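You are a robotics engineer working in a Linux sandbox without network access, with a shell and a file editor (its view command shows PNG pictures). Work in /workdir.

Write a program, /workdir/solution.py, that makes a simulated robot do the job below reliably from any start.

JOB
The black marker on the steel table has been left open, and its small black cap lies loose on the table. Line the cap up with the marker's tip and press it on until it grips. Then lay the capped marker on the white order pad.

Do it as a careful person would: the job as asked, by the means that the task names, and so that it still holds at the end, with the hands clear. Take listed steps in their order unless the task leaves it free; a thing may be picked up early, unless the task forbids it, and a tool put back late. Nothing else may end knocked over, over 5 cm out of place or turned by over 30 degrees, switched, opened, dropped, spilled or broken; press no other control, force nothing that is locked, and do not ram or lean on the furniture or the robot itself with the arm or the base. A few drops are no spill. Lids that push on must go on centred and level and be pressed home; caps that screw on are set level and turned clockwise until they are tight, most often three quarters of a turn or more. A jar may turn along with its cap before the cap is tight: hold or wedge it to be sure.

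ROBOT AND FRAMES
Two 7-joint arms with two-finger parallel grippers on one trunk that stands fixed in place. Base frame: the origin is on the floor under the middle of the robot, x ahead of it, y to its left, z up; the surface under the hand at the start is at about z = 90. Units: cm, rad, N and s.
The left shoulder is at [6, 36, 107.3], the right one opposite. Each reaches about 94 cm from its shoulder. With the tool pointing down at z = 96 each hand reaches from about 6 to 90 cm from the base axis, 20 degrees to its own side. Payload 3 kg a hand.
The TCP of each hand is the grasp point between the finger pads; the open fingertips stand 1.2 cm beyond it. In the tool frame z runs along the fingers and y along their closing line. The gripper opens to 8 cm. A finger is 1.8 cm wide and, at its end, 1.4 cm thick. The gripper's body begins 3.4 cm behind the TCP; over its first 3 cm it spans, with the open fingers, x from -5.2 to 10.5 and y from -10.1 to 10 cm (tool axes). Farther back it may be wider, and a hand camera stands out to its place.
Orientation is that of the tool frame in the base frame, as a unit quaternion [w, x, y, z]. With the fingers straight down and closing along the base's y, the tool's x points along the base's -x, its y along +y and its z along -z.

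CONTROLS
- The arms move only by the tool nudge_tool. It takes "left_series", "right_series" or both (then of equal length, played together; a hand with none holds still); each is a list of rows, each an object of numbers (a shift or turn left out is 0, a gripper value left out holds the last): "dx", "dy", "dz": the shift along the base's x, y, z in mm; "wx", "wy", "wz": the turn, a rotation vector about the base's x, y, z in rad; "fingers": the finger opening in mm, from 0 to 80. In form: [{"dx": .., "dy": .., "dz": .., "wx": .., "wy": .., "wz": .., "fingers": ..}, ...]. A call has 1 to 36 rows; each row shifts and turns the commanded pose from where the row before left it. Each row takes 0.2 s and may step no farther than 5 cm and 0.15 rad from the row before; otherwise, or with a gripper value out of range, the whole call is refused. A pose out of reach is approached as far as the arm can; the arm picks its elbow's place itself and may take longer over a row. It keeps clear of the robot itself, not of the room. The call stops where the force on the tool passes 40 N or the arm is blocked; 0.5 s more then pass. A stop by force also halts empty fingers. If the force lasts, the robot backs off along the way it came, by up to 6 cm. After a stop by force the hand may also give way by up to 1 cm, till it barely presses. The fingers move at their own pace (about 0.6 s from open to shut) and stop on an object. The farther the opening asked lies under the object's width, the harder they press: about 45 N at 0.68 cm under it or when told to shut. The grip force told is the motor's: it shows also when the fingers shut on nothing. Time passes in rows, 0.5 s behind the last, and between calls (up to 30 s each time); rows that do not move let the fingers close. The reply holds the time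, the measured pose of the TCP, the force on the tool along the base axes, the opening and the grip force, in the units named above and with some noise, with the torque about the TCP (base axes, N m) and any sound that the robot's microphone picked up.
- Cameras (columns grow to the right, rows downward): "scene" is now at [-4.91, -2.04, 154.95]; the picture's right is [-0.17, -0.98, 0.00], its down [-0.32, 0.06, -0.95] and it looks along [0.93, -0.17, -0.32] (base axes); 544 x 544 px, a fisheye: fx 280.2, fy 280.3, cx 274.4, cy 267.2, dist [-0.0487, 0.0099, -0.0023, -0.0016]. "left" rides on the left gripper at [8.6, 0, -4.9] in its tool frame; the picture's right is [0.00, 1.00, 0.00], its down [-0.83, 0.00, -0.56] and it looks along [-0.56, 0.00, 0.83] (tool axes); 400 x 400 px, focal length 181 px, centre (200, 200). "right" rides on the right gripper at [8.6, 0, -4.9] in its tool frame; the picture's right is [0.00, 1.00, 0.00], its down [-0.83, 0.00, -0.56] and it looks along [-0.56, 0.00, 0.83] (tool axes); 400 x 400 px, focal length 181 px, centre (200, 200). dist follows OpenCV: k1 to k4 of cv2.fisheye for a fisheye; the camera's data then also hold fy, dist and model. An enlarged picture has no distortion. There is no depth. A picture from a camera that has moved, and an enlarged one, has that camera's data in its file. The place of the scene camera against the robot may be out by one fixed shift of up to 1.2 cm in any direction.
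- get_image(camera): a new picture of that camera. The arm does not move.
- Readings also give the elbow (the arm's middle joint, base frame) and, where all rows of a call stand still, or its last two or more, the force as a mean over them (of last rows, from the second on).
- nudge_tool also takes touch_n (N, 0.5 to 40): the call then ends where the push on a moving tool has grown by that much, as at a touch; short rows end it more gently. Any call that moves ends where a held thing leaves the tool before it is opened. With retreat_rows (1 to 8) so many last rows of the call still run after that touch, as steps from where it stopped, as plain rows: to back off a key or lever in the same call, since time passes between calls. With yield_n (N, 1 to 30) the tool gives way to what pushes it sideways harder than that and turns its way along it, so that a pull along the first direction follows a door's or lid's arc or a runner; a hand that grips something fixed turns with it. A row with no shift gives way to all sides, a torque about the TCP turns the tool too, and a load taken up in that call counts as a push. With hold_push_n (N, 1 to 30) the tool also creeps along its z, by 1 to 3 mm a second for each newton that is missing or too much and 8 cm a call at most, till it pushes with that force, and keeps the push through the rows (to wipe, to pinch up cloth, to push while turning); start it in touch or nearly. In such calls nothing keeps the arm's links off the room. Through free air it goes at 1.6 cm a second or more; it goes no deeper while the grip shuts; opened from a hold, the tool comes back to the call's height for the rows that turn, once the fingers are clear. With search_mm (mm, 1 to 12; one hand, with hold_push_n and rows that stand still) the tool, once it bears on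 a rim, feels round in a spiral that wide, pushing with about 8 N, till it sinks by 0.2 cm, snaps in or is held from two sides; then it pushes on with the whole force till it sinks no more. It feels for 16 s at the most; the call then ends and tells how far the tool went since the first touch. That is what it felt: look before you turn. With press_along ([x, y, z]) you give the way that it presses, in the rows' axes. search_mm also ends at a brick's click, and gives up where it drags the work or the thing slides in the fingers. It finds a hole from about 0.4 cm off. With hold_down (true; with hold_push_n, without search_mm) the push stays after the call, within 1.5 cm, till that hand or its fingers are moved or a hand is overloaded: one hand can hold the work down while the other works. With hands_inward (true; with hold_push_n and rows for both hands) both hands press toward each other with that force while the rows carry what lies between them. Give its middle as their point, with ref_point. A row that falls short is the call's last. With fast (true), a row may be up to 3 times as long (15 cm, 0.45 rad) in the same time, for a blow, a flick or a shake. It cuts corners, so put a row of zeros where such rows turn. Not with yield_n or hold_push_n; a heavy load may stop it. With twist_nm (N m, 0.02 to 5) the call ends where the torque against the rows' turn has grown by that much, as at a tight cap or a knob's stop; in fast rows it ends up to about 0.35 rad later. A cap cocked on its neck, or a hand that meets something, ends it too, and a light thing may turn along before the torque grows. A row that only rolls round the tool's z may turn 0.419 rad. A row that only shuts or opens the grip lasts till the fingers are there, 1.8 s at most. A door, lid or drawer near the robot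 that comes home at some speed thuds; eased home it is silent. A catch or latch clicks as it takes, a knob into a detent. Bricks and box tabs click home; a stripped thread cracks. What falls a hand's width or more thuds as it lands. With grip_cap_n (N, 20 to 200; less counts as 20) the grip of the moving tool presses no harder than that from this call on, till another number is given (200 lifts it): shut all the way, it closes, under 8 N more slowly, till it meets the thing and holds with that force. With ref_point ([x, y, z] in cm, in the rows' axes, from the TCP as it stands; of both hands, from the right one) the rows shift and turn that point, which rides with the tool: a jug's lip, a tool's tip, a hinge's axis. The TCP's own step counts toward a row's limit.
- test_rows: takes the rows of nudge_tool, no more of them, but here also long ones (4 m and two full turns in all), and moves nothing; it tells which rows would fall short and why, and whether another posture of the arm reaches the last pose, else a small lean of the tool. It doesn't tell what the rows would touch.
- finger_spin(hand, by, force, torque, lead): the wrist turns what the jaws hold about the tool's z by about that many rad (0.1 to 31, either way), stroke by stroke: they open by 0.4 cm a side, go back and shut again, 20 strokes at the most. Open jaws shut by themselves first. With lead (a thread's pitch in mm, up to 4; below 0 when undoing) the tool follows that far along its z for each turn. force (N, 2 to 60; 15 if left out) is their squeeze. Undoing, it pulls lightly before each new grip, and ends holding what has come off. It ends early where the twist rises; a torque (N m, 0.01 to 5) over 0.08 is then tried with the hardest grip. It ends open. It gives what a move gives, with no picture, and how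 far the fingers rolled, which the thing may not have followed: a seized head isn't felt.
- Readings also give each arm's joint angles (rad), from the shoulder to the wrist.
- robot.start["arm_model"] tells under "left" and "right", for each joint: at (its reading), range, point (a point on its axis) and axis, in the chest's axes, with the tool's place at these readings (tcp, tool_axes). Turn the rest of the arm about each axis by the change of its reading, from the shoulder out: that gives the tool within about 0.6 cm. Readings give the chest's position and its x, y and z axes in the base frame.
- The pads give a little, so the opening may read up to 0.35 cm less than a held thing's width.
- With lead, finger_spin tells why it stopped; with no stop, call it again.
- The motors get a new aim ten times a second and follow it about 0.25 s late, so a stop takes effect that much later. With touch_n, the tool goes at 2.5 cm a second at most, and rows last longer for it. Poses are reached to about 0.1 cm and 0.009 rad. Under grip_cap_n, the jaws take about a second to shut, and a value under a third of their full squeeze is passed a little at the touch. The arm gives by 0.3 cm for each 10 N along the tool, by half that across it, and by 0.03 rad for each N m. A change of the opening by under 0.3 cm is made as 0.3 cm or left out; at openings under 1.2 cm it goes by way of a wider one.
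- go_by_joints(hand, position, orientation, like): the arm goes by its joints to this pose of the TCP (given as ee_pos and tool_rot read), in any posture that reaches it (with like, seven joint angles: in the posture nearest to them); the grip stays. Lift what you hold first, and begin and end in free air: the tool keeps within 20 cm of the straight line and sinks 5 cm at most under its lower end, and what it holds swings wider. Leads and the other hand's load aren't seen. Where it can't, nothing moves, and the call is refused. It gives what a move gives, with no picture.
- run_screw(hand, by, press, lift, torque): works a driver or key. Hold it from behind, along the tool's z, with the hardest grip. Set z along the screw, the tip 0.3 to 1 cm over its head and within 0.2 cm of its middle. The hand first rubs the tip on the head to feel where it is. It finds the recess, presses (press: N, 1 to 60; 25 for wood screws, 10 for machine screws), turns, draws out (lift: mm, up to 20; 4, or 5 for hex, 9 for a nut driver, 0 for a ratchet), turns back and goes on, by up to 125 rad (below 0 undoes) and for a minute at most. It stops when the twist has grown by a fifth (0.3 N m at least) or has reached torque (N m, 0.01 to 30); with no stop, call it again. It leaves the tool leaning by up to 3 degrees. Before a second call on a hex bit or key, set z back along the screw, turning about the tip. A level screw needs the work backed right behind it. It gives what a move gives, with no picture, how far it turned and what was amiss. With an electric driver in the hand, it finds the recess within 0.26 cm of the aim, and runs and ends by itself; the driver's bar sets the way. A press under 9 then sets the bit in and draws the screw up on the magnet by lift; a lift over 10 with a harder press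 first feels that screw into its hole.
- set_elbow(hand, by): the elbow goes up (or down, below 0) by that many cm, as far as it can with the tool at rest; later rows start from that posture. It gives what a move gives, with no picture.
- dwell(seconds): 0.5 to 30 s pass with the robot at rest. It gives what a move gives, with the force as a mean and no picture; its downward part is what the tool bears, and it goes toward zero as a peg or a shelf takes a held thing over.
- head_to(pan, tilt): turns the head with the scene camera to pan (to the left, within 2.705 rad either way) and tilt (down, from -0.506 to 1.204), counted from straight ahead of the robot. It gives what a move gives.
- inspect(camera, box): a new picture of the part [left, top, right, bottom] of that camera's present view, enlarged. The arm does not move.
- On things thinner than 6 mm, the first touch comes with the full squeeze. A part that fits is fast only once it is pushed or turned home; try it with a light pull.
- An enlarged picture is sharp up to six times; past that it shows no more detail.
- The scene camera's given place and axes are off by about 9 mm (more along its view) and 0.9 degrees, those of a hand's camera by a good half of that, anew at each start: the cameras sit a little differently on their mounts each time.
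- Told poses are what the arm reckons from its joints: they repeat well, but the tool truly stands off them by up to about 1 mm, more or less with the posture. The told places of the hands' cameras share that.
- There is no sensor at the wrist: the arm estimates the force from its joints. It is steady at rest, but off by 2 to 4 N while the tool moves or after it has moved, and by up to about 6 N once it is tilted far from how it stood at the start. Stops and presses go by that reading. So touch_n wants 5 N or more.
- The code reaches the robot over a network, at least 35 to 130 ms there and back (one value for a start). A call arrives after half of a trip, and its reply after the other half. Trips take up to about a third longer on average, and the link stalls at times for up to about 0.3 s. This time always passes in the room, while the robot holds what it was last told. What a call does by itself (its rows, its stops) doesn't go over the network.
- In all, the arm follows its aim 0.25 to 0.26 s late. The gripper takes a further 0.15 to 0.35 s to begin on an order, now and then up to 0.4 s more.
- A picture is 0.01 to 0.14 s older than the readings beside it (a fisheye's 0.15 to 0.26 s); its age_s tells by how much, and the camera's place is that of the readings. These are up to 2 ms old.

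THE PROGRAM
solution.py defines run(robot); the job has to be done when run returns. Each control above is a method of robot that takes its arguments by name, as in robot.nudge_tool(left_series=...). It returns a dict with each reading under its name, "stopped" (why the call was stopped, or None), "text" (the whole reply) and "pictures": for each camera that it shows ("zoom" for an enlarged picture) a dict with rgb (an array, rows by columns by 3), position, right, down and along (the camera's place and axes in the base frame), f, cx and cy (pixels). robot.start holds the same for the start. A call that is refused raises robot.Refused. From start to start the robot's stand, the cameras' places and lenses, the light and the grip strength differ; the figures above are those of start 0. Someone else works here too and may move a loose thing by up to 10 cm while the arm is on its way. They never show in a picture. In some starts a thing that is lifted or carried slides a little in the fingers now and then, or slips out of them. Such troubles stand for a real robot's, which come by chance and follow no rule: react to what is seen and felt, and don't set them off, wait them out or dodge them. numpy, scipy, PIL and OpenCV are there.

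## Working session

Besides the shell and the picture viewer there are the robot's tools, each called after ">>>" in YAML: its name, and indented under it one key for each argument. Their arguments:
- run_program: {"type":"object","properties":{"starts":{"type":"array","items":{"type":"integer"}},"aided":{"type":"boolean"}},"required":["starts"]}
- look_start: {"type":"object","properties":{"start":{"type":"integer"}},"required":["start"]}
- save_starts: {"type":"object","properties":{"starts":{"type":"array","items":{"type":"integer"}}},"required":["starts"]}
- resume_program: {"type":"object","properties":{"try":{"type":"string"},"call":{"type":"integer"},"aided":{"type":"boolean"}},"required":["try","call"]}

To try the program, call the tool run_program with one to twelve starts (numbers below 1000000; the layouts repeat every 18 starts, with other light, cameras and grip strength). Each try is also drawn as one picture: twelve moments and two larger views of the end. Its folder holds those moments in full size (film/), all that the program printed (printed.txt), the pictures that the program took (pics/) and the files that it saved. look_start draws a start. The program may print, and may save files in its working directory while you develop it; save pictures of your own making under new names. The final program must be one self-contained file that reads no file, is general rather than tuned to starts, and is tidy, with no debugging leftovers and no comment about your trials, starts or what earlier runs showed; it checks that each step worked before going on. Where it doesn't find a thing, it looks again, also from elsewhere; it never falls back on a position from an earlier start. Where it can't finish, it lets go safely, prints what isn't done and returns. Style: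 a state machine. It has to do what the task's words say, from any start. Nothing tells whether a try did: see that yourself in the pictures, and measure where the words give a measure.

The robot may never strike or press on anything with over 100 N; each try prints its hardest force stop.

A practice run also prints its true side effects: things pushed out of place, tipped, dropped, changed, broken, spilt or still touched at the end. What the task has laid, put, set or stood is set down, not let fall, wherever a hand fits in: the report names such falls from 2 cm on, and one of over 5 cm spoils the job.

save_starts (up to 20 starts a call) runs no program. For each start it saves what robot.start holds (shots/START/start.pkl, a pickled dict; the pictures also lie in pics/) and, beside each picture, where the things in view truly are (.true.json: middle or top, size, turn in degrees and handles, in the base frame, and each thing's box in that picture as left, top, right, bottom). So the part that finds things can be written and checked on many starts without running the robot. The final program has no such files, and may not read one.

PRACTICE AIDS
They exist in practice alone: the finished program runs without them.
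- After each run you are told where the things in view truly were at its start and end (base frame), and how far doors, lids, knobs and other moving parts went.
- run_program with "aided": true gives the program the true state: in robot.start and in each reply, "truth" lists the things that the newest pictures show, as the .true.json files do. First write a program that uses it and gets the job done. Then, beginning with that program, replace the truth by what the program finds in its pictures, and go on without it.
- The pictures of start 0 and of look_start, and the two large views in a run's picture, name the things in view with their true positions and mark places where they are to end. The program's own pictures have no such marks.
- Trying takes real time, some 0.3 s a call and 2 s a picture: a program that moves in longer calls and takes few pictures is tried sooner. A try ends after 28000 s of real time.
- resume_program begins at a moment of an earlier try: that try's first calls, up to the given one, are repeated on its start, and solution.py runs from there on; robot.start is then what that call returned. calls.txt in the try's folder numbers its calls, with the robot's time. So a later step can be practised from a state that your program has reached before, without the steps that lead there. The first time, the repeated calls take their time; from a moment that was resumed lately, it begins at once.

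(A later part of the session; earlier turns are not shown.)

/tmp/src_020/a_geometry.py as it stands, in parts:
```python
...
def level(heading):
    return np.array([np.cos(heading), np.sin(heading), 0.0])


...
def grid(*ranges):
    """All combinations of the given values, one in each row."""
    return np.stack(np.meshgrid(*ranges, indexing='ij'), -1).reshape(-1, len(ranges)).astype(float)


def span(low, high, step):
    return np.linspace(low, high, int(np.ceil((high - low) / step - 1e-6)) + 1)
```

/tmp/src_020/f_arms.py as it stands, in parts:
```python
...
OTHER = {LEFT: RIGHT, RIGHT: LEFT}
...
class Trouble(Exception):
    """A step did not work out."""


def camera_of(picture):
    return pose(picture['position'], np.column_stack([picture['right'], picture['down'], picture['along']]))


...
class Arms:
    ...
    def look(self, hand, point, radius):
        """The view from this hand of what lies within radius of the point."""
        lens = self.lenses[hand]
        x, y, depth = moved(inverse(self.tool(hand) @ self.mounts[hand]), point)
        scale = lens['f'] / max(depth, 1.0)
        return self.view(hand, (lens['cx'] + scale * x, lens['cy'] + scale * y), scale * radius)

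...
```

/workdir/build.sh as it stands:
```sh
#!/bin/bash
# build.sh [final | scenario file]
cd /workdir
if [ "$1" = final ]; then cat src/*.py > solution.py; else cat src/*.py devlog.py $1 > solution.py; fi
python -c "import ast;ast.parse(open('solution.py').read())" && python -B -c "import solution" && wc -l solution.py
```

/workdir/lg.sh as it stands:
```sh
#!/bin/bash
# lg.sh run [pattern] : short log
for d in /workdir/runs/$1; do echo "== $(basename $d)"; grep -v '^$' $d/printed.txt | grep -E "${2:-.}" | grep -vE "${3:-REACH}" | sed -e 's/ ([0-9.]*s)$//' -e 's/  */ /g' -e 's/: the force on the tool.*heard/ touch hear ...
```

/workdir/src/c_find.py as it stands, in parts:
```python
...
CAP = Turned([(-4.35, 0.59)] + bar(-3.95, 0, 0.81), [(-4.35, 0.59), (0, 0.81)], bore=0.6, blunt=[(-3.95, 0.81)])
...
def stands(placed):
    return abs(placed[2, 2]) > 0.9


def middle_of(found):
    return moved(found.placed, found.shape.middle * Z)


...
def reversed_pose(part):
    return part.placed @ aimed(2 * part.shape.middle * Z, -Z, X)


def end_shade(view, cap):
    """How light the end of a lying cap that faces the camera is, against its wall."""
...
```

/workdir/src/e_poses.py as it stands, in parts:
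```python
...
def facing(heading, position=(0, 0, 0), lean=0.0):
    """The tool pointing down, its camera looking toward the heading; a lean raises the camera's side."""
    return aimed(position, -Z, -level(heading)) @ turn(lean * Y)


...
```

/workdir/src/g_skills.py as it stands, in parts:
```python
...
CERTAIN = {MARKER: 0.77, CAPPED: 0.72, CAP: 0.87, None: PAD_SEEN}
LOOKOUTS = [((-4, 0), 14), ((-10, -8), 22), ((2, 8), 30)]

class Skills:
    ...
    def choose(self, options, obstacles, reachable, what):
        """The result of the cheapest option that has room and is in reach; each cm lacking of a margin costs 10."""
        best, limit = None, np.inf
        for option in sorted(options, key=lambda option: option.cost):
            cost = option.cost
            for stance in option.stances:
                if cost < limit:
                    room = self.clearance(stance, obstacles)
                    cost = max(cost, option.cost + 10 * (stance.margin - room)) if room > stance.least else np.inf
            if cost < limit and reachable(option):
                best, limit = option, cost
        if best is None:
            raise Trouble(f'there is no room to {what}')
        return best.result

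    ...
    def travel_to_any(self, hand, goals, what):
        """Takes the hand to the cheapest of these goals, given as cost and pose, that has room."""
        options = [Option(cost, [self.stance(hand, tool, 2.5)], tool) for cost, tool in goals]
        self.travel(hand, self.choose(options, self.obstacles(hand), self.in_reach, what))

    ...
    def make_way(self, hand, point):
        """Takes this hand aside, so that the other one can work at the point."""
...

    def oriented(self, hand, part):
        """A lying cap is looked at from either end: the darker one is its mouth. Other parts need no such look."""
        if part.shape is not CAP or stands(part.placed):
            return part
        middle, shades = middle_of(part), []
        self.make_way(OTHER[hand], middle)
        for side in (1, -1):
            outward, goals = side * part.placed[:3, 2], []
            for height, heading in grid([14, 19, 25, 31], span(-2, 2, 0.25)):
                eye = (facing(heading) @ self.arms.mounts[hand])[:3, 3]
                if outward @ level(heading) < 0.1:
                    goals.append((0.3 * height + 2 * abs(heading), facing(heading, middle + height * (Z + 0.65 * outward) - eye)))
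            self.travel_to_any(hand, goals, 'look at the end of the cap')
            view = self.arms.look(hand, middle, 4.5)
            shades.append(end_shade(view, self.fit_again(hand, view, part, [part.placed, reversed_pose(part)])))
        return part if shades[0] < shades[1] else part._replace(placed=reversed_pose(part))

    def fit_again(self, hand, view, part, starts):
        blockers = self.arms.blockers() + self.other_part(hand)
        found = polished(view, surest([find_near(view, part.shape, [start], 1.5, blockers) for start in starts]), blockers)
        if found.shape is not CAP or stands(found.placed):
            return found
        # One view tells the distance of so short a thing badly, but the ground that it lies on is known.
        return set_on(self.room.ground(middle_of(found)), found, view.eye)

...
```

```bash
cd /workdir; W=170 ./lg.sh '023_start1' '^[A-Z]|pick_up|oriented|hover|route|EXC|==>|let_go|stopped' 'zzz' | head -120; W=170 ./lg.sh '023_start0' '^[A-Z]|pick_up|oriented|hover|route|EXC|==>|let_go|stopped|measure' 'zzz'
```

```text
== 023_start1
 [5 #8] prepare ==> SURVEY
 [24 #28] survey ==> TAKE_CAP
PUSHED [73.8 -6.6 90.7] -78.0
 [50 #43] choose route right [[73.0, -9.0, 98.0], [73.0, -9.0, 100.0], [65.0, -8.0, 100.0], [65.0, -8.0, 98.0]] clear 1.9 ends [2.07 1.85]
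PUSHED 3.0 6.5 (array([80.2, -4.9, 90.7]), -78.0)
 [77 #57] hover left cost 0.0 [67.31 -5.97 93.3 ] r[0. 0. 0.] open 4.0 usable True clear 1.3
TAKE_CAP: there is no room to look at the end of the cap
 [80 #81] recover ==> TAKE_CAP
TAKE_CAP: there is no room to look at the end of the cap
 [93 #104] recover ==> TAKE_CAP
TAKE_CAP: there is no room to look at the end of the cap
 [121 #130] start_over ==> PREPARE
 [128 #135] prepare ==> SURVEY
SURVEY: there is no room to look at the end of the cap
 [202 #200] recover ==> TAKE_CAP
TAKE_CAP: there is no room to look at the end of the cap
 [218 #225] recover ==> TAKE_CAP
TAKE_CAP: there is no room to look at the end of the cap
 [234 #251] recover ==> TAKE_CAP
TAKE_CAP: there is no room to look at the end of the cap
 [251 #273] start_over ==> PREPARE
 [256 #277] prepare ==> SURVEY
SURVEY: the marker is not to be seen
 [256 #286] recover ==> TAKE_CAP
TAKE_CAP: there is no room to look at the end of the cap
 [289 #313] recover ==> TAKE_CAP
TAKE_CAP: there is no room to look at the end of the cap
 [304 #338] recover ==> TAKE_CAP
TAKE_CAP: there is no room to look at the end of the cap
 [327 #367] start_over ==> PREPARE
 [332 #371] prepare ==> SURVEY
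SURVEY: the marker is not to be seen
 [356 #385] start_over ==> PREPARE
 [361 #389] prepare ==> SURVEY
SURVEY: there is no room to look at the end of the cap
 [429 #449] recover ==> TAKE_CAP
TAKE_CAP: there is no room to look at the end of the cap
 [445 #474] recover ==> TAKE_CAP
TAKE_CAP: there is no room to look at the end of the cap
 [462 #499] recover ==> TAKE_CAP
TAKE_CAP: there is no room to look at the end of the cap
 [482 #523] start_over ==> PREPARE
 [487 #527] prepare ==> SURVEY
SURVEY: the marker is not to be seen
 [487 #536] recover ==> TAKE_CAP
Not done: putting the cap on the marker and laying it on the order pad.
 [508 #540] give_up ==> END
== 023_start0
 [5 #8] prepare ==> SURVEY
 [27 #29] survey ==> TAKE_CAP
 [44 #37] choose route right [[64.0, -14.0, 100.0], [68.0, -12.0, 98.0]] clear 0.3 ends [4.26 0.34]
PUSHED [ 70.1 -17.8 90.7] -78.0
PUSHED -3.5 6.5 (array([ 76.5, -16.5, 90.7]), -78.0)
 [80 #56] hover left cost 0.0 [ 62.4 -10.97 93.3 ] r[0. 0. 0.] open 4.0 usable True clear 1.2
 [83 #62] hover left cost 0.0 [ 62.22 -11.05 93.3 ] r[0. 0. 0.] open 4.0 usable True clear 1.2
 [90 #66] pick_up left gap 1.7 F 44.7 grip [0.03 0. 3.4 ] [0.01 0. 1. ]
 [90 #66] take_cap ==> TAKE_MARKER
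 [90 #70] choose route left [[62.0, -11.0, 97.0], [59.0, -11.0, 98.0], [59.0, 11.0, 98.0], [62.0, 11.0, 98.0]] clear 2.4 ends [4.51 3.56]
 [100 #77] hover right cost 0.2 [ 68.65 -14.64 91.4 ] r[ 0. 0. 12.] open 4.0 usable True clear 1.5
 [103 #83] oriented MARKER [ 76.7 -16.37 91.17] 12 sh 0.83 TRUE ker[76.5, -16.5, 90.7]-78.0/90 cap[61.9, 10.6, 96.8]-36.0/0
 [113 #92] hover right cost 16.9 [ 71.71 -17.43 91.61] r[ 2. -17. 12.] open 2.3 usable False clear 0.4
 [116 #100] hover right cost 16.2 [ 71.57 -17.56 91.53] r[ 1. -10. 12.] open 2.3 usable False clear 0.4
 [122 #103] pick_up right gap 1.33 F 44.9 grip [-8.26 0. 2.08] [-0.99 0. 0.17]
 [122 #110] choose route right [[72.0, -18.0, 96.0], [61.0, -12.0, 95.0]] clear -0.3 ends [-0.33 2.53]
 [129 #113] call ['right_series'] stopped=stopped in row 5 (right hand) touch heard=None
 [133 #115] let_go right MARKER [ 65.99 -11.98 90.91] 0 sh 1.00
 [133 #115] take_marker ==> TAKE_MARKER
 [138 #124] hover right cost 0.0 [ 64.89 -11.98 91.4 ] r[0. 0. 0.] open 4.0 usable True clear 1.5
 [140 #128] hover right cost 0.0 [ 65.01 -11.98 91.4 ] r[0. 0. 0.] open 4.0 usable True clear 1.5
 [147 #132] pick_up right gap 1.33 F 45.0 grip [-4.46 0. 0.73] [-1. 0. 0.01]
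 [147 #132] take_marker ==> LINE_UP
 [147 #140] choose route right [[65.0, -12.0, 95.0], [62.0, -12.0, 98.0], [59.0, -14.0, 98.0], [62.0, -14.0, 98.0]] clear 2.5 ends [2.5 3.45]
 [160 #149] measure_holds sh [0.78 0.84 0.71 0.78 0.94 0.73] mouth [0.26 0.13 4.84] ang [-1.1 0.1] cap [ 0.2 -0.02 3.16] [-0. -0. 1.] mk [-4.14 0. 0.79] [-1. -0. 0.01]
 [176 #150] line_up ==> PRESS
 [180 #155] measure_holds sh [0.77 0.79 0.69 0.82 0.96 0.72] mouth [-0. -0.04 2.13] ang [0.5 0.4] cap [ 0.16 -0.01 3.24] [-0. -0.01 1. ] mk [-4.04 0.01 0.74] [-1. 0. 0.01
 [192 #158] call ['left_series'] stopped=None heard=snap
 [198 #162] press ==> RELEASE
 [202 #164] release ==> LAY_DOWN
 [214 #180] choose route right [[65.0, -18.0, 98.0], [59.0, -18.0, 98.0], [57.0, 6.0, 98.0], [63.0, 6.0, 96.0]] clear 1.9 ends [4.47 1.89]
 [225 #185] call ['right_series'] stopped=stopped in row 6 (right hand) touch heard=None
 [229 #187] let_go right CAPPED [64.09 6.04 91.71] -14 sh 1.00
 [229 #187] lay_down ==> CHECK
 [233 #193] oriented CAPPED [64.6 6.22 91.74] -14 sh 0.80 TRUE ker[63.8, 6.3, 91.5]-103.0/90 cap[69.2, 4.8, 91.5]-105.0/90
The capped marker lies on the order pad.
 [247 #199] check ==> END
```

View /workdir/runs/023_start1/film.png

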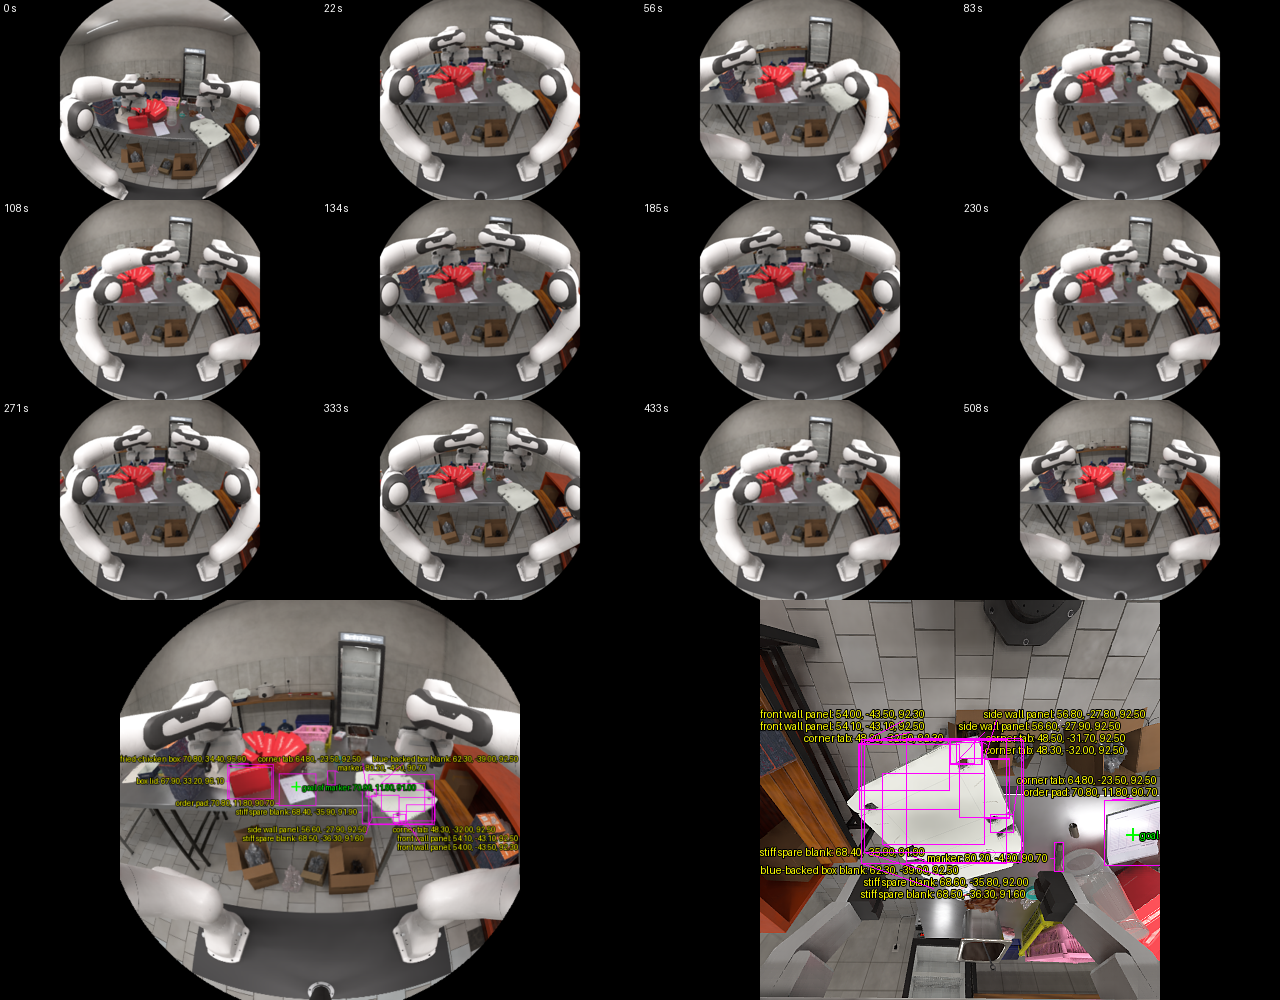

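```bash
cd /workdir; cat src/c_find.py
```

```text
def bar(z_from, z_to, radius):
    return [(z_from, radius), (z_to, radius)]


# The marker's origin is the shoulder on which the cap seats; the cap's origin is the middle of its mouth.
BARREL = [(-10.08, 0.57)] + bar(-9.78, -8.1, 0.72) + bar(-8.1, -1.57, 0.748) + bar(-1.57, 0, 0.72)
BARREL_RINGS = [BARREL[0], (-8.1, 0.748), (-1.57, 0.748)]
NECK_LENGTH, TIP_LENGTH = 1.8, 3.28
NIB = [(NECK_LENGTH, 0.32), (2.6, 0.18), (3.12, 0.155), (TIP_LENGTH, 0.06)]
MARKER = Turned(BARREL + bar(0, NECK_LENGTH, 0.555) + NIB, BARREL_RINGS + [(0, 0.72), (NECK_LENGTH, 0.555)])
CAP = Turned([(-4.35, 0.59)] + bar(-3.95, 0, 0.81), [(-4.35, 0.59), (0, 0.81)], bore=0.6, blunt=[(-3.95, 0.81)])
CAPPED = Turned(BARREL + bar(0, 3.95, 0.81) + [(4.35, 0.59)], BARREL_RINGS + [(0, 0.81), (4.35, 0.59)])

TABLE = 90.0
PAD_SIZE, PAD_HEIGHT = np.array([19.7, 12.2]), 0.75
PAD_CORNERS = [(*(signs * PAD_SIZE / 2), 0) for signs in ((1, 1), (-1, 1), (-1, -1), (1, -1))]
PAD_SIDES = [Lines([(start, end, unit(np.add(start, end)), -1)], 0.3)
             for start, end in zip(PAD_CORNERS, PAD_CORNERS[1:] + PAD_CORNERS[:1])]


def finger_edges(opening):
    """The borders of the two dark finger pads in the tool frame."""
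    lines = []
    for side in (1, -1):
        def at(x, y, z):
            return x, side * (opening / 2 + y), z
        lines += [(at(0.717, 0.945, -0.6), at(0.717, 0.945, 0.5), side * Y, 1),
                  (at(0.717, 0.2, 0.92), at(0.717, 0.75, 0.92), Z, 1),
                  (at(0.7, 0.83, -0.597), at(-0.7, 0.775, -0.681), side * Y, 1),
                  (at(-0.85, 0.2, -0.681), at(-0.85, 0.65, -0.681), -Z, 1),
                  (at(0.717, 0.2, -0.597), at(0.717, 0.7, -0.597), Z, 0)]
    return Lines(lines, 0.08)


# ---------------------------------------------------------------------------------------------
# Finding things
# ---------------------------------------------------------------------------------------------
Found = namedtuple('Found', 'shape placed share')
Found.__doc__ = """A thing, its pose, and the share of its outline that the picture bears out."""


def surest(results):
    return max(results, key=lambda found: found.share, default=Found(None, None, 0.0))


def best_shift(sightings, shifts, slack, blockers=()):
    """The shift under which the sightings' outlines have the most support, and that support."""
    support = sum(sighting.view.support(outline, sighting.placed, shifts, slack)
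                  for sighting, outline in zip(sightings, outlines_of(sightings, blockers)))
    return support.max(), shifts[support.argmax()]


def leading(guesses, count):
    """The guesses with the highest scores; the score stands first in each."""
    return sorted(guesses, key=lambda guess: -guess[0])[:count]


def camera_error(views, openings, tool):
    """How the fingers must be moved to lie where the pictures show them, and how well they then fit."""
    camera = views[0].camera
    sightings = [Sighting(view, finger_edges(opening), tool) for view, opening in zip(views, openings)]
    across = span(-1.4, 1.4, 0.07)
    sight = aimed((0, 0, 0), tool[:3, 3] - camera[:3, 3], camera[:3, 0])
    guesses = [best_shift(sightings, moved(sight, grid(across, across, [depth])), 0.06)
               for depth in span(-1.7, 1.7, 0.12)]
    results = []
    for _, shift in leading(guesses, 3):
        def error(numbers):
            return camera @ motion(numbers) @ inverse(camera) @ pose(shift)
        numbers, shares = fit(lambda n: [s._replace(placed=error(n) @ tool) for s in sightings],
                              [0.4] * 3 + [0.004] * 3, (0.15, 0.08, 0.05, 0.04))
        results.append((shares.mean(), error(numbers)))
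    return leading(results, 1)[0]


def lying(shape, middle, heading):
    return aimed(middle, level(heading), Z) @ pose(-shape.middle * Z)


def standing(shape, middle):
    return aimed(middle, -Z, X) @ pose(-shape.middle * Z)


def stands(placed):
    return abs(placed[2, 2]) > 0.9


def middle_of(found):
    return moved(found.placed, found.shape.middle * Z)


def ground_under(found):
    return middle_of(found)[2] - (found.shape.length / 2 if stands(found.placed) else found.shape.radius.max())


def set_on(ground, found, eye):
    """The part moved along the line of sight until it rests at this height."""
    sight = middle_of(found) - eye
    return found._replace(placed=pose(sight * (ground - ground_under(found)) / sight[2]) @ found.placed)


def likeness(sighting, blockers):
    """How much the picture looks like the part: edges all along its outline, dark grey within, lighter round it."""
    view, shape, placed = sighting
    eye = moved(inverse(placed), view.eye)
    outline = outlines_of([sighting], blockers)[0]
    z, radius = outline.points[:, 2], np.hypot(*outline.points.T[:2])
    border = (outline.darker != 0) & ~np.isclose(radius, shape.bore)
    if border.sum() < 12:
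        return 0.0
    pixels, normals = view.trace(outline, placed)
    edges, _, weights = view.edges_near(outline, placed, 0.12)
    scale = view.pixels_per_cm(placed[:3, 3])
    on_edge = (np.linalg.norm(edges - pixels, axis=1) < max(1.2, 0.045 * scale)) * np.minimum(1, weights / 0.35)
    at_end = np.isclose(z, shape.z[0]) | np.isclose(z, shape.z[-1])
    stretch = np.where(at_end, -1 - (z > shape.middle), 2 * ((z - shape.z[0]) // 2.25) + (np.cross(outline.points, eye)[:, 2] > 0))
    stretches = [on_edge[border & (stretch == k)] for k in np.unique(stretch)]
    worst = sorted(part.mean() for part in stretches if len(part) >= 4)[:3]

    def colours(depths):
        outward = scale * (outline.darker[:, None] * normals)[:, None] * depths[..., None]
        return np.log(sampled(view.rgb, (pixels[:, None] + outward)[border]) + 8)

    inside = colours(-radius[:, None] * [0.25, 0.5, 0.8])
    shade = np.median(inside)
    lighter_round = (colours(span(0.75, 1.35, 0.2)).mean(2) > shade + 0.1).mean() / 0.9
    grey = 1.35 - np.ptp(inside, axis=2).mean()
    even = 1.2 - np.abs(np.median(inside.mean(2), axis=1) - shade).mean()
    in_view = len(z) / len(shape.outline(eye).points) / 0.7
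    return (0.8 * on_edge.mean() + 0.2 * np.mean(worst or [0])) * np.clip([lighter_round, grey, even, in_view], 0, 1).prod()


def settle(view, shape, placed, doubt, blockers):
    """Fits a resting part to the picture, starting from a pose that is right to within doubt cm."""
    start = Found(shape, placed, 0.0)
    placed = set_on(np.clip(ground_under(start), TABLE - 0.3, TABLE + PAD_HEIGHT + 0.3), start, view.eye).placed
    pixel = 1 / view.pixels_per_cm(placed[:3, 3])

    def at(numbers):
        tilt = motion([0, 0, 0, numbers[3], numbers[4], 0])
        return pose(numbers[:3]) @ placed @ pose(shape.middle * Z) @ tilt @ pose(-shape.middle * Z)

    tilts = [0.01, 0.01] if stands(placed) else [0.2, 0.1 / shape.length]
    numbers, _ = fit(lambda n: [Sighting(view, shape, at(n))], [1, 1, 0.5] + tilts,
                     (doubt + 2 * pixel, 0.6 * doubt + pixel, 0.3 * doubt + pixel, 0.04), blockers)
    found = Found(shape, at(numbers), likeness(Sighting(view, shape, at(numbers)), blockers))
    off_the_table = abs(ground_under(found) - TABLE - PAD_HEIGHT / 2)
    return found._replace(share=found.share * np.interp(off_the_table, [1.3, 4], [1, 0.6]))


def find_near(view, shape, poses, radius, blockers):
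    """The best fit of a resting part within radius of any of the given poses."""
    def shifted(placed, shifts, slack):
        support, shift = best_shift([Sighting(view, shape, placed)], shifts, slack, blockers)
        return support, pose(shift) @ placed

    slack = max(0.1, radius / 12)
    around = grid(span(-radius, radius, slack), span(-radius, radius, slack), [0])
    results = []
    for _, placed in leading([shifted(placed, around, slack) for placed in poses], 2):
        results.append(settle(view, shape, placed, 0.3, blockers))
        placed = results[-1].placed
        if not stands(placed) and results[-1].share > 0.15:
            lengthwise = span(-3, 3, 0.04)[:, None] * placed[:3, 2]
            results.append(settle(view, shape, shifted(placed, lengthwise, 0.04)[1], 0.3, blockers))
    return surest(results)


def polished(view, found, blockers):
    """Tries a fit again from places close by, since a shadow can pass for the part's border."""
    for distance in (0.25, 0.12):
        shifts = [distance * level(heading_of(found.placed[:3, 1]) + k * np.pi / 2) for k in range(4)]
        found = surest([found] + [settle(view, found.shape, pose(shift) @ found.placed, 0.1, blockers) for shift in shifts])
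    return found


def reversed_pose(part):
    return part.placed @ aimed(2 * part.shape.middle * Z, -Z, X)


def end_shade(view, cap):
    """How light the end of a lying cap that faces the camera is, against its wall."""
    end = CAP.z[-1] if moved(inverse(cap.placed), view.eye)[2] > CAP.middle else CAP.z[0]
    disc = grid(span(-0.3, 0.3, 0.1), span(-0.3, 0.3, 0.1), [end])
    wall = grid([0.8], span(-0.4, 0.4, 0.1), span(-3.3, -1, 0.2))
    shades = [np.median(sampled(view.grey, view.project(moved(cap.placed, points)))) for points in (disc, wall)]
    return shades[0] / max(shades[1], 1.0)


class Plan:
    """A grid of cells on the table, seen from above, and the room if it has been mapped."""

    def __init__(self, middle, radius, step, room=None):
        self.step, self.room = step, room
        self.xs, self.ys = (np.arange(value - radius, value + radius, step) for value in middle[:2])
        self.shape = len(self.xs), len(self.ys)

    def points(self, height):
        return grid(self.xs, self.ys, [height]).reshape(*self.shape, 3)

    def credit(self, points):
        """Less than 1 for points within other things, whose edges can pass for a part."""
        distance = np.ones(points.shape[:-1]) if self.room is None else self.room.distance(points)
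        return np.interp(distance, [-0.3, 1], [0.68, 1])

    def picture(self, view, height):
        """The view laid flat on the plane at this height, and where it shows that plane."""
        pixels = view.project(self.points(height))
        sigma = 0.35 * self.step * view.pixels_per_cm(view.eye + view.camera[:3, 2] * (view.eye[2] - height))
        return sampled(blurred(view.rgb, max(sigma, 0.3)), pixels), view.shows(pixels)

    def strip_mean(self, image, heading, length, width):
        reach = int(np.hypot(length, width) / 2 / self.step) + 1
        offsets = grid(*[np.arange(-reach, reach + 1) * self.step] * 2, [0]) @ turn(heading * Z)[:3, :2]
        kernel = np.clip((np.array([length, width]) / 2 - np.abs(offsets)) / self.step + 0.5, 0, 1).prod(1)
        return cv2.filter2D(image, -1, (kernel / kernel.sum()).reshape(2 * reach + 1, -1))

    def beside(self, image, offset):
        return ndimage.shift(image, -np.round(offset[:2] / self.step), order=0, mode='nearest')

    def peaks(self, score, apart, count):
        """The cells of the highest local maxima."""
        is_peak = (score == ndimage.maximum_filter(score, int(2 * apart / self.step) + 1)) & (score > 0)
        return [tuple(cell) for cell in sorted(np.argwhere(is_peak), key=lambda c: -score[tuple(c)])[:count]]


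def dark_bars(view, plan, height, length, count):
    """Middles and headings of the most distinct dark bars of about this length at this height."""
    rgb, shown = plan.picture(view, height)
    light, credit = np.log(rgb.max(2) + 10), plan.credit(plan.points(height)) ** 4
    headings = np.arange(24) * np.pi / 24
    scores = np.zeros((len(headings), *plan.shape), np.float32)
    for heading, score in zip(headings, scores):
        along, across = level(heading), level(heading + np.pi / 2)
        piece = plan.strip_mean(light, heading, length / 4, 0.9)
        inside = np.where(shown, piece, np.inf)
        contrast = np.minimum(plan.beside(piece, 1.7 * across), plan.beside(piece, -1.7 * across)) - inside
        pieces = [plan.beside(credit * contrast, t * length * along) for t in (-0.27, 0, 0.27)]
        ends = [plan.beside(piece, side * (0.5 * length + 2.0) * along) - inside for side in (1, -1)]
        least = np.maximum(np.min(pieces + (ends if length < 6 else []), axis=0), 0)
        score[:] = least / (least + 0.15)
    best_headings = headings[ndimage.gaussian_filter1d(scores, 1, axis=0, mode='wrap').argmax(0)]
    return [(plan.points(height)[cell], best_headings[cell])
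            for cell in plan.peaks(blurred(scores.max(0), 1), length / 6 + 1, count)]


def lies_alike(one, other, distance):
    """Whether two fits put the part at the same place."""
    ends = [moved(found.placed, found.shape.axis()[[0, -1]]) for found in (one, other)]
    reversed_too = [ends[1][::-1]] if one.shape is CAPPED else []
    return any(np.linalg.norm((ends[0] - end)[:, :2], axis=1).max() < distance for end in [ends[1]] + reversed_too)


def part_guesses(view, plan, shapes):
    """Places in the plan where the view shows something like one of the shapes, each with its likely poses."""
    length, count = shapes[0].length, min(12, round(len(plan.xs) * plan.step / shapes[0].length) + 1)
    guesses = [(shape, [lying(shape, middle, heading + flip + offset / length) for offset in (-0.9, 0, 0.9)])
               for middle, heading in dark_bars(view, plan, TABLE + 0.9, length, count)
               for shape in shapes for flip in (0, np.pi)]
    if CAP in shapes:
        guesses += [(CAP, [standing(CAP, middle)]) for middle, _ in dark_bars(view, plan, TABLE + 2.3, 2.6, count)]
    return guesses


def find_parts(view, plan, shapes, blockers):
    """Fits of the shapes resting at different places in the plan, apart from the blockers; the best first."""
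    def merit(found):
        return found.share * np.percentile(plan.credit(moved(found.placed, found.shape.axis())), 25)

    fits = [find_near(view, shape, poses, 1 + shape.length / 12, blockers)
            for shape, poses in part_guesses(view, plan, shapes)]
    results, taken = [], list(blockers)
    for found in sorted(fits, key=merit, reverse=True):
        if all(shape.distance(moved(inverse(placed), middle_of(found))) > 0.4 for shape, placed in taken):
            results.append(polished(view, found, blockers) if found.share > 0.25 and len(results) < 2 else found)
            taken.append((found.shape, found.placed))
    return [found._replace(share=merit(found)) for found in sorted(results, key=merit, reverse=True)]


def find_pad(view, plan, blockers):
    """The best fit of the order pad, a light rectangle, anywhere in the plan."""
    rgb, shown = plan.picture(view, TABLE + PAD_HEIGHT)
    light = np.log(rgb.min(2) + 10)
    shown = ndimage.binary_erosion(shown, iterations=3)
    light = light[tuple(ndimage.distance_transform_edt(~shown, return_distances=False, return_indices=True))]
    headings = span(-np.pi / 2, np.pi / 2, 0.08)
    scores = np.zeros((len(headings), *plan.shape))
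    for heading, score in zip(headings, scores):
        for quarter, (reach, length) in enumerate([PAD_SIZE, PAD_SIZE[::-1]] * 2):
            outward = level(heading + quarter * np.pi / 2)
            strip = np.where(shown, plan.strip_mean(light, heading_of(outward), 1.0, length - 2), np.nan)
            step = plan.beside(strip, (reach / 2 - 0.7) * outward) - plan.beside(strip, (reach / 2 + 0.7) * outward)
            score += np.nan_to_num(np.maximum(step, -0.03) / (np.abs(step) + 0.15))
    results = []
    for cell in plan.peaks(scores.max(0), 3.0, 8):
        start = pose(plan.points(TABLE + PAD_HEIGHT)[cell]) @ turn(headings[scores[:, cell[0], cell[1]].argmax()] * Z)

        def at(numbers):
            return start @ motion([*numbers[:3], 0, 0, numbers[3]])

        numbers, shares = fit(lambda n: [Sighting(view, side, at(n)) for side in PAD_SIDES],
                              [1, 1, 0.3, 0.1], (1.2, 0.8, 0.5, 0.4, 0.3), blockers)
        results.append(Found(None, at(numbers), shares.mean()))
    return surest(results)
```

```bash
cd /workdir; grep -h "end_shade" runs/*/printed.txt | cut -c1-120 | head -60; W=200 ./lg.sh '023_start1' 'end_shade|look_closely|REACH|travel' 'zzz' | head -40
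```

```text
  [63 #59] end_shade 0.20 CAP [58.1  18.03 90.34] -68 sh 0.69 (0.0s)
  [72 #73] end_shade 0.74 CAP [57.9  18.81 92.78] 112 sh 0.71 (0.0s)
  [138 #140] end_shade 0.65 CAP [61.45  8.56 91.17] -154 sh 0.86 (0.0s)
  [145 #146] end_shade 0.41 CAP [62.12  8.66 90.87] 26 sh 0.84 (0.0s)
  [162 #171] end_shade 0.64 CAP [61.76  8.64 91.64] -155 sh 0.85 (0.0s)
  [169 #178] end_shade 0.39 CAP [62.15  8.63 90.92] 26 sh 0.83 (0.0s)
  [202 #189] end_shade 0.36 CAP [69.03 -4.14 90.81] 29 sh 0.83 (0.0s)
  [218 #214] end_shade 0.35 CAP [69.01 -4.11 90.81] 29 sh 0.81 (0.0s)
  [234 #239] end_shade 0.36 CAP [69.   -4.13 90.81] 29 sh 0.80 (0.0s)
  [289 #302] end_shade 0.34 CAP [69.   -4.13 90.81] 29 sh 0.84 (0.0s)
  [304 #327] end_shade 0.36 CAP [68.99 -4.1  90.81] 29 sh 0.80 (0.0s)
  [320 #352] end_shade 0.36 CAP [69.   -4.11 90.81] 29 sh 0.82 (0.0s)
  [429 #437] end_shade 0.36 CAP [69.01 -4.14 90.81] 29 sh 0.80 (0.0s)
  [445 #463] end_shade 0.37 CAP [69.04 -4.12 90.81] 29 sh 0.81 (0.0s)
  [462 #488] end_shade 0.34 CAP [69.   -4.15 90.81] 29 sh 0.83 (0.0s)
== 023_start1
 [36 #30] travel left [ 46. 33. 120.] r[0. 0. 0.]
 [41 #34] travel right [69.3 -9.5 99.7] r[ 0. 0. 12.]
 [42 #37] travel right [ 74.24 -12.58 97.5 ] r[ 0. 0. 12.]
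 [54 #46] travel right [65.49 -8.37 97.5 ] r[ 0. 0. 12.]
 [71 #53] travel right [ 46. -33. 120.] r[0. 0. 0.]
 [77 #57] travel left [64.81 -5.97 98.8 ] r[0. 0. 0.]
 [77 #58] look_closely CAP [66.34 -4.91 93.39] stand sh 0.26 TRUE ker[80.2, -4.9, 90.7]-78.0/90 cap[69.0, -4.2, 90.8]-61.0/90
 [80 #61] travel left [ 63.3 -5.97 114. ] r[0. 0. 0.]
 [80 #69] call REACH left_seriesleft hand would fall short: row 2, 3, 4, 5 (row 2: the arm is stretched; short by 4.5 cm and 0.262 rad; no clear posture reaches the last pose from he
 [80 #70] call REACH left_seriesleft hand would fall short: row 2, 3, 4, 5, 6 (row 2: the arm is stretched; short by 2.1 cm and 0.14 rad; no clear posture reaches the last pose from 
 [80 #71] call REACH left_seriesleft hand would fall short: row 3, 4, 5, 6, 7 (row 3: the arm is stretched; short by 3.3 cm and 0.279 rad; no clear posture reaches the last pose from
 [80 #72] call REACH left_seriesleft hand would fall short: row 1, 2, 3, 4, 5 (row 1: the arm is stretched; short by 0.6 cm and 0.017 rad; no clear posture reaches the last pose from
 [80 #73] call REACH left_seriesleft hand would fall short: row 2, 3, 4, 5, 6 (row 2: the arm is stretched; short by 3.7 cm and 0.244 rad; no clear posture reaches the last pose from
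 [80 #74] call REACH left_seriesleft hand would fall short: row 2, 3, 4, 5, 6 (row 2: the arm is stretched; short by 0.6 cm and 0.035 rad; no clear posture reaches the last pose from
 [80 #75] call REACH left_seriesleft hand would fall short: row 2, 3, 4, 5, 6, 7 (row 2: the arm is stretched; short by 1.9 cm and 0.14 rad; no clear posture reaches the last pose fr
 [80 #76] call REACH left_seriesleft hand would fall short: row 3, 4, 5, 6, 7 (row 3: the arm is stretched; short by 2.2 cm and 0.157 rad; no clear posture reaches the last pose from
 [80 #77] call REACH left_seriesleft hand would fall short: row 1, 2, 3, 4, 5 (row 1: the arm is stretched; short by 1.8 cm and 0.087 rad; no clear posture reaches the last pose from
 [80 #78] call REACH left_seriesleft hand would fall short: row 1, 2, 3, 4, 5, 6 (row 1: the arm is stretched; short by 0.3 cm and 0.017 rad; no clear posture reaches the last pose f
 [80 #79] call REACH left_seriesleft hand would fall short: row 2, 3, 4, 5, 6 (row 2: the arm is stretched; short by 3.3 cm and 0.175 rad; no clear posture reaches the last pose from
 [80 #80] call REACH left_seriesleft hand would fall short: row 2, 3, 4, 5, 6, 7 (row 2: the arm is stretched; short by 3.3 cm and 0.227 rad; no clear posture reaches the last pose f
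 [80 #81] call REACH left_seriesleft hand would fall short: row 2, 3, 4, 5, 6, 7 (row 2: the arm is stretched; short by 1.2 cm and 0.07 rad; no clear posture reaches the last pose fr
 [93 #84] travel left [ 63.3 -5.97 114. ] r[0. 0. 0.]
 [93 #92] call REACH left_seriesleft hand would fall short: row 2, 3, 4, 5 (row 2: the arm is stretched; short by 4.5 cm and 0.262 rad; no clear posture reaches the last pose from he
 [93 #93] call REACH left_seriesleft hand would fall short: row 2, 3, 4, 5, 6 (row 2: the arm is stretched; short by 2.1 cm and 0.14 rad; no clear posture reaches the last pose from 
 [93 #94] call REACH left_seriesleft hand would fall short: row 3, 4, 5, 6, 7 (row 3: the arm is stretched; short by 3.2 cm and 0.279 rad; no clear posture reaches the last pose from
 [93 #95] call REACH left_seriesleft hand would fall short: row 1, 2, 3, 4, 5 (row 1: the arm is stretched; short by 0.6 cm and 0.035 rad; no clear posture reaches the last pose from
 [93 #96] call REACH left_seriesleft hand would fall short: row 2, 3, 4, 5, 6 (row 2: the arm is stretched; short by 3.7 cm and 0.244 rad; no clear posture reaches the last pose from
 [93 #97] call REACH left_seriesleft hand would fall short: row 2, 3, 4, 5, 6 (row 2: the arm is stretched; short by 0.5 cm and 0.035 rad; no clear posture reaches the last pose from
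 [93 #98] call REACH left_seriesleft hand would fall short: row 2, 3, 4, 5, 6, 7 (row 2: the arm is stretched; short by 1.8 cm and 0.14 rad; no clear posture reaches the last pose fr
 [93 #99] call REACH left_seriesleft hand would fall short: row 3, 4, 5, 6, 7 (row 3: the arm is stretched; short by 2.0 cm and 0.14 rad; no clear posture reaches the last pose from 
 [93 #100] call REACH left_seriesleft hand would fall short: row 1, 2, 3, 4, 5 (row 1: the arm is stretched; short by 1.7 cm and 0.07 rad; no clear posture reaches the last pose from 
 [93 #101] call REACH left_seriesleft hand would fall short: row 1, 2, 3, 4, 5, 6 (row 1: the arm is stretched; short by 0.3 cm and 0.017 rad; no clear posture reaches the last pose f
 [93 #102] call REACH left_seriesleft hand would fall short: row 2, 3, 4, 5, 6 (row 2: the arm is stretched; short by 3.4 cm and 0.175 rad; no clear posture reaches the last pose from
 [93 #103] call REACH left_seriesleft hand would fall short: row 2, 3, 4, 5, 6, 7 (row 2: the arm is stretched; short by 3.3 cm and 0.227 rad; no clear posture reaches the last pose f
 [93 #104] call REACH left_seriesleft hand would fall short: row 2, 3, 4, 5, 6, 7 (row 2: the arm is stretched; short by 1.1 cm and 0.07 rad; no clear posture reaches the last pose fr
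 [105 #107] travel left [ 63.3 -5.97 114. ] r[0. 0. 0.]
 [105 #115] call REACH left_seriesleft hand would fall short: row 2, 3, 4, 5 (row 2: the arm is stretched; short by 4.5 cm and 0.262 rad; no clear posture reaches the last pose from he
 [105 #116] call REACH left_seriesleft hand would fall short: row 2, 3, 4, 5, 6 (row 2: the arm is stretched; short by 2.1 cm and 0.14 rad; no clear posture reaches the last pose from 
 [105 #117] call REACH left_seriesleft hand would fall short: row 3, 4, 5, 6, 7 (row 3: the arm is stretched; short by 3.3 cm and 0.279 rad; no clear posture reaches the last pose from
```

```bash
cd /workdir; python - <<'E'
import re
p='src/g_skills.py'; s=open(p).read()
a=s.index("    def oriented(self"); b=s.index("    def fit_again(")
s=s[:a]+'''    def shade_of_end(self, hand, cap, outward):
        """Looks at the end of the lying cap that points this way; one that is out of reach counts as undecided."""
        middle, goals = middle_of(cap), []
        for height, heading in grid([14, 19, 25, 31], span(-2, 2, 0.25)):
            eye = (facing(heading) @ self.arms.mounts[hand])[:3, 3]
            if outward @ level(heading) < 0.1:
                tool = facing(heading, middle + height * (Z + 0.65 * outward) - eye)
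                goals.append((0.3 * height + 2 * abs(heading), tool))
        try:
            self.travel_to_any(hand, goals, 'look at the end of the cap')
        except NoRoom:
            return UNDECIDED_SHADE
        view = self.arms.look(hand, middle, 4.5)
        return end_shade(view, self.fit_again(hand, view, cap, [cap.placed, reversed_pose(cap)]))

    def oriented(self, hand, part):
        """A lying cap is looked at from either end: the darker one is its mouth. Other parts need no such look."""
        if part.shape is not CAP or stands(part.placed):
            return part
        self.make_way(OTHER[hand], middle_of(part))
        front, back = (self.shade_of_end(hand, part, side * part.placed[:3, 2]) for side in (1, -1))
        return part if front < back else part._replace(placed=reversed_pose(part))

'''+s[b:]
s=s.replace("raise Trouble(f'there is no room to {what}')","raise NoRoom(f'there is no room to {what}')")
s=s.replace("LOOKOUTS = [","UNDECIDED_SHADE = 0.52\nLOOKOUTS = [")
open(p,'w').write(s)
p='src/f_arms.py'; s=open(p).read()
s=s.replace('''    """A step did not work out."""
''','''    """A step did not work out."""


class NoRoom(Trouble):
    """No pose or way that was considered is both clear and in reach."""
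''')
open(p,'w').write(s)
E
./build.sh sc_slot.py
```

```text
1741 solution.py
```

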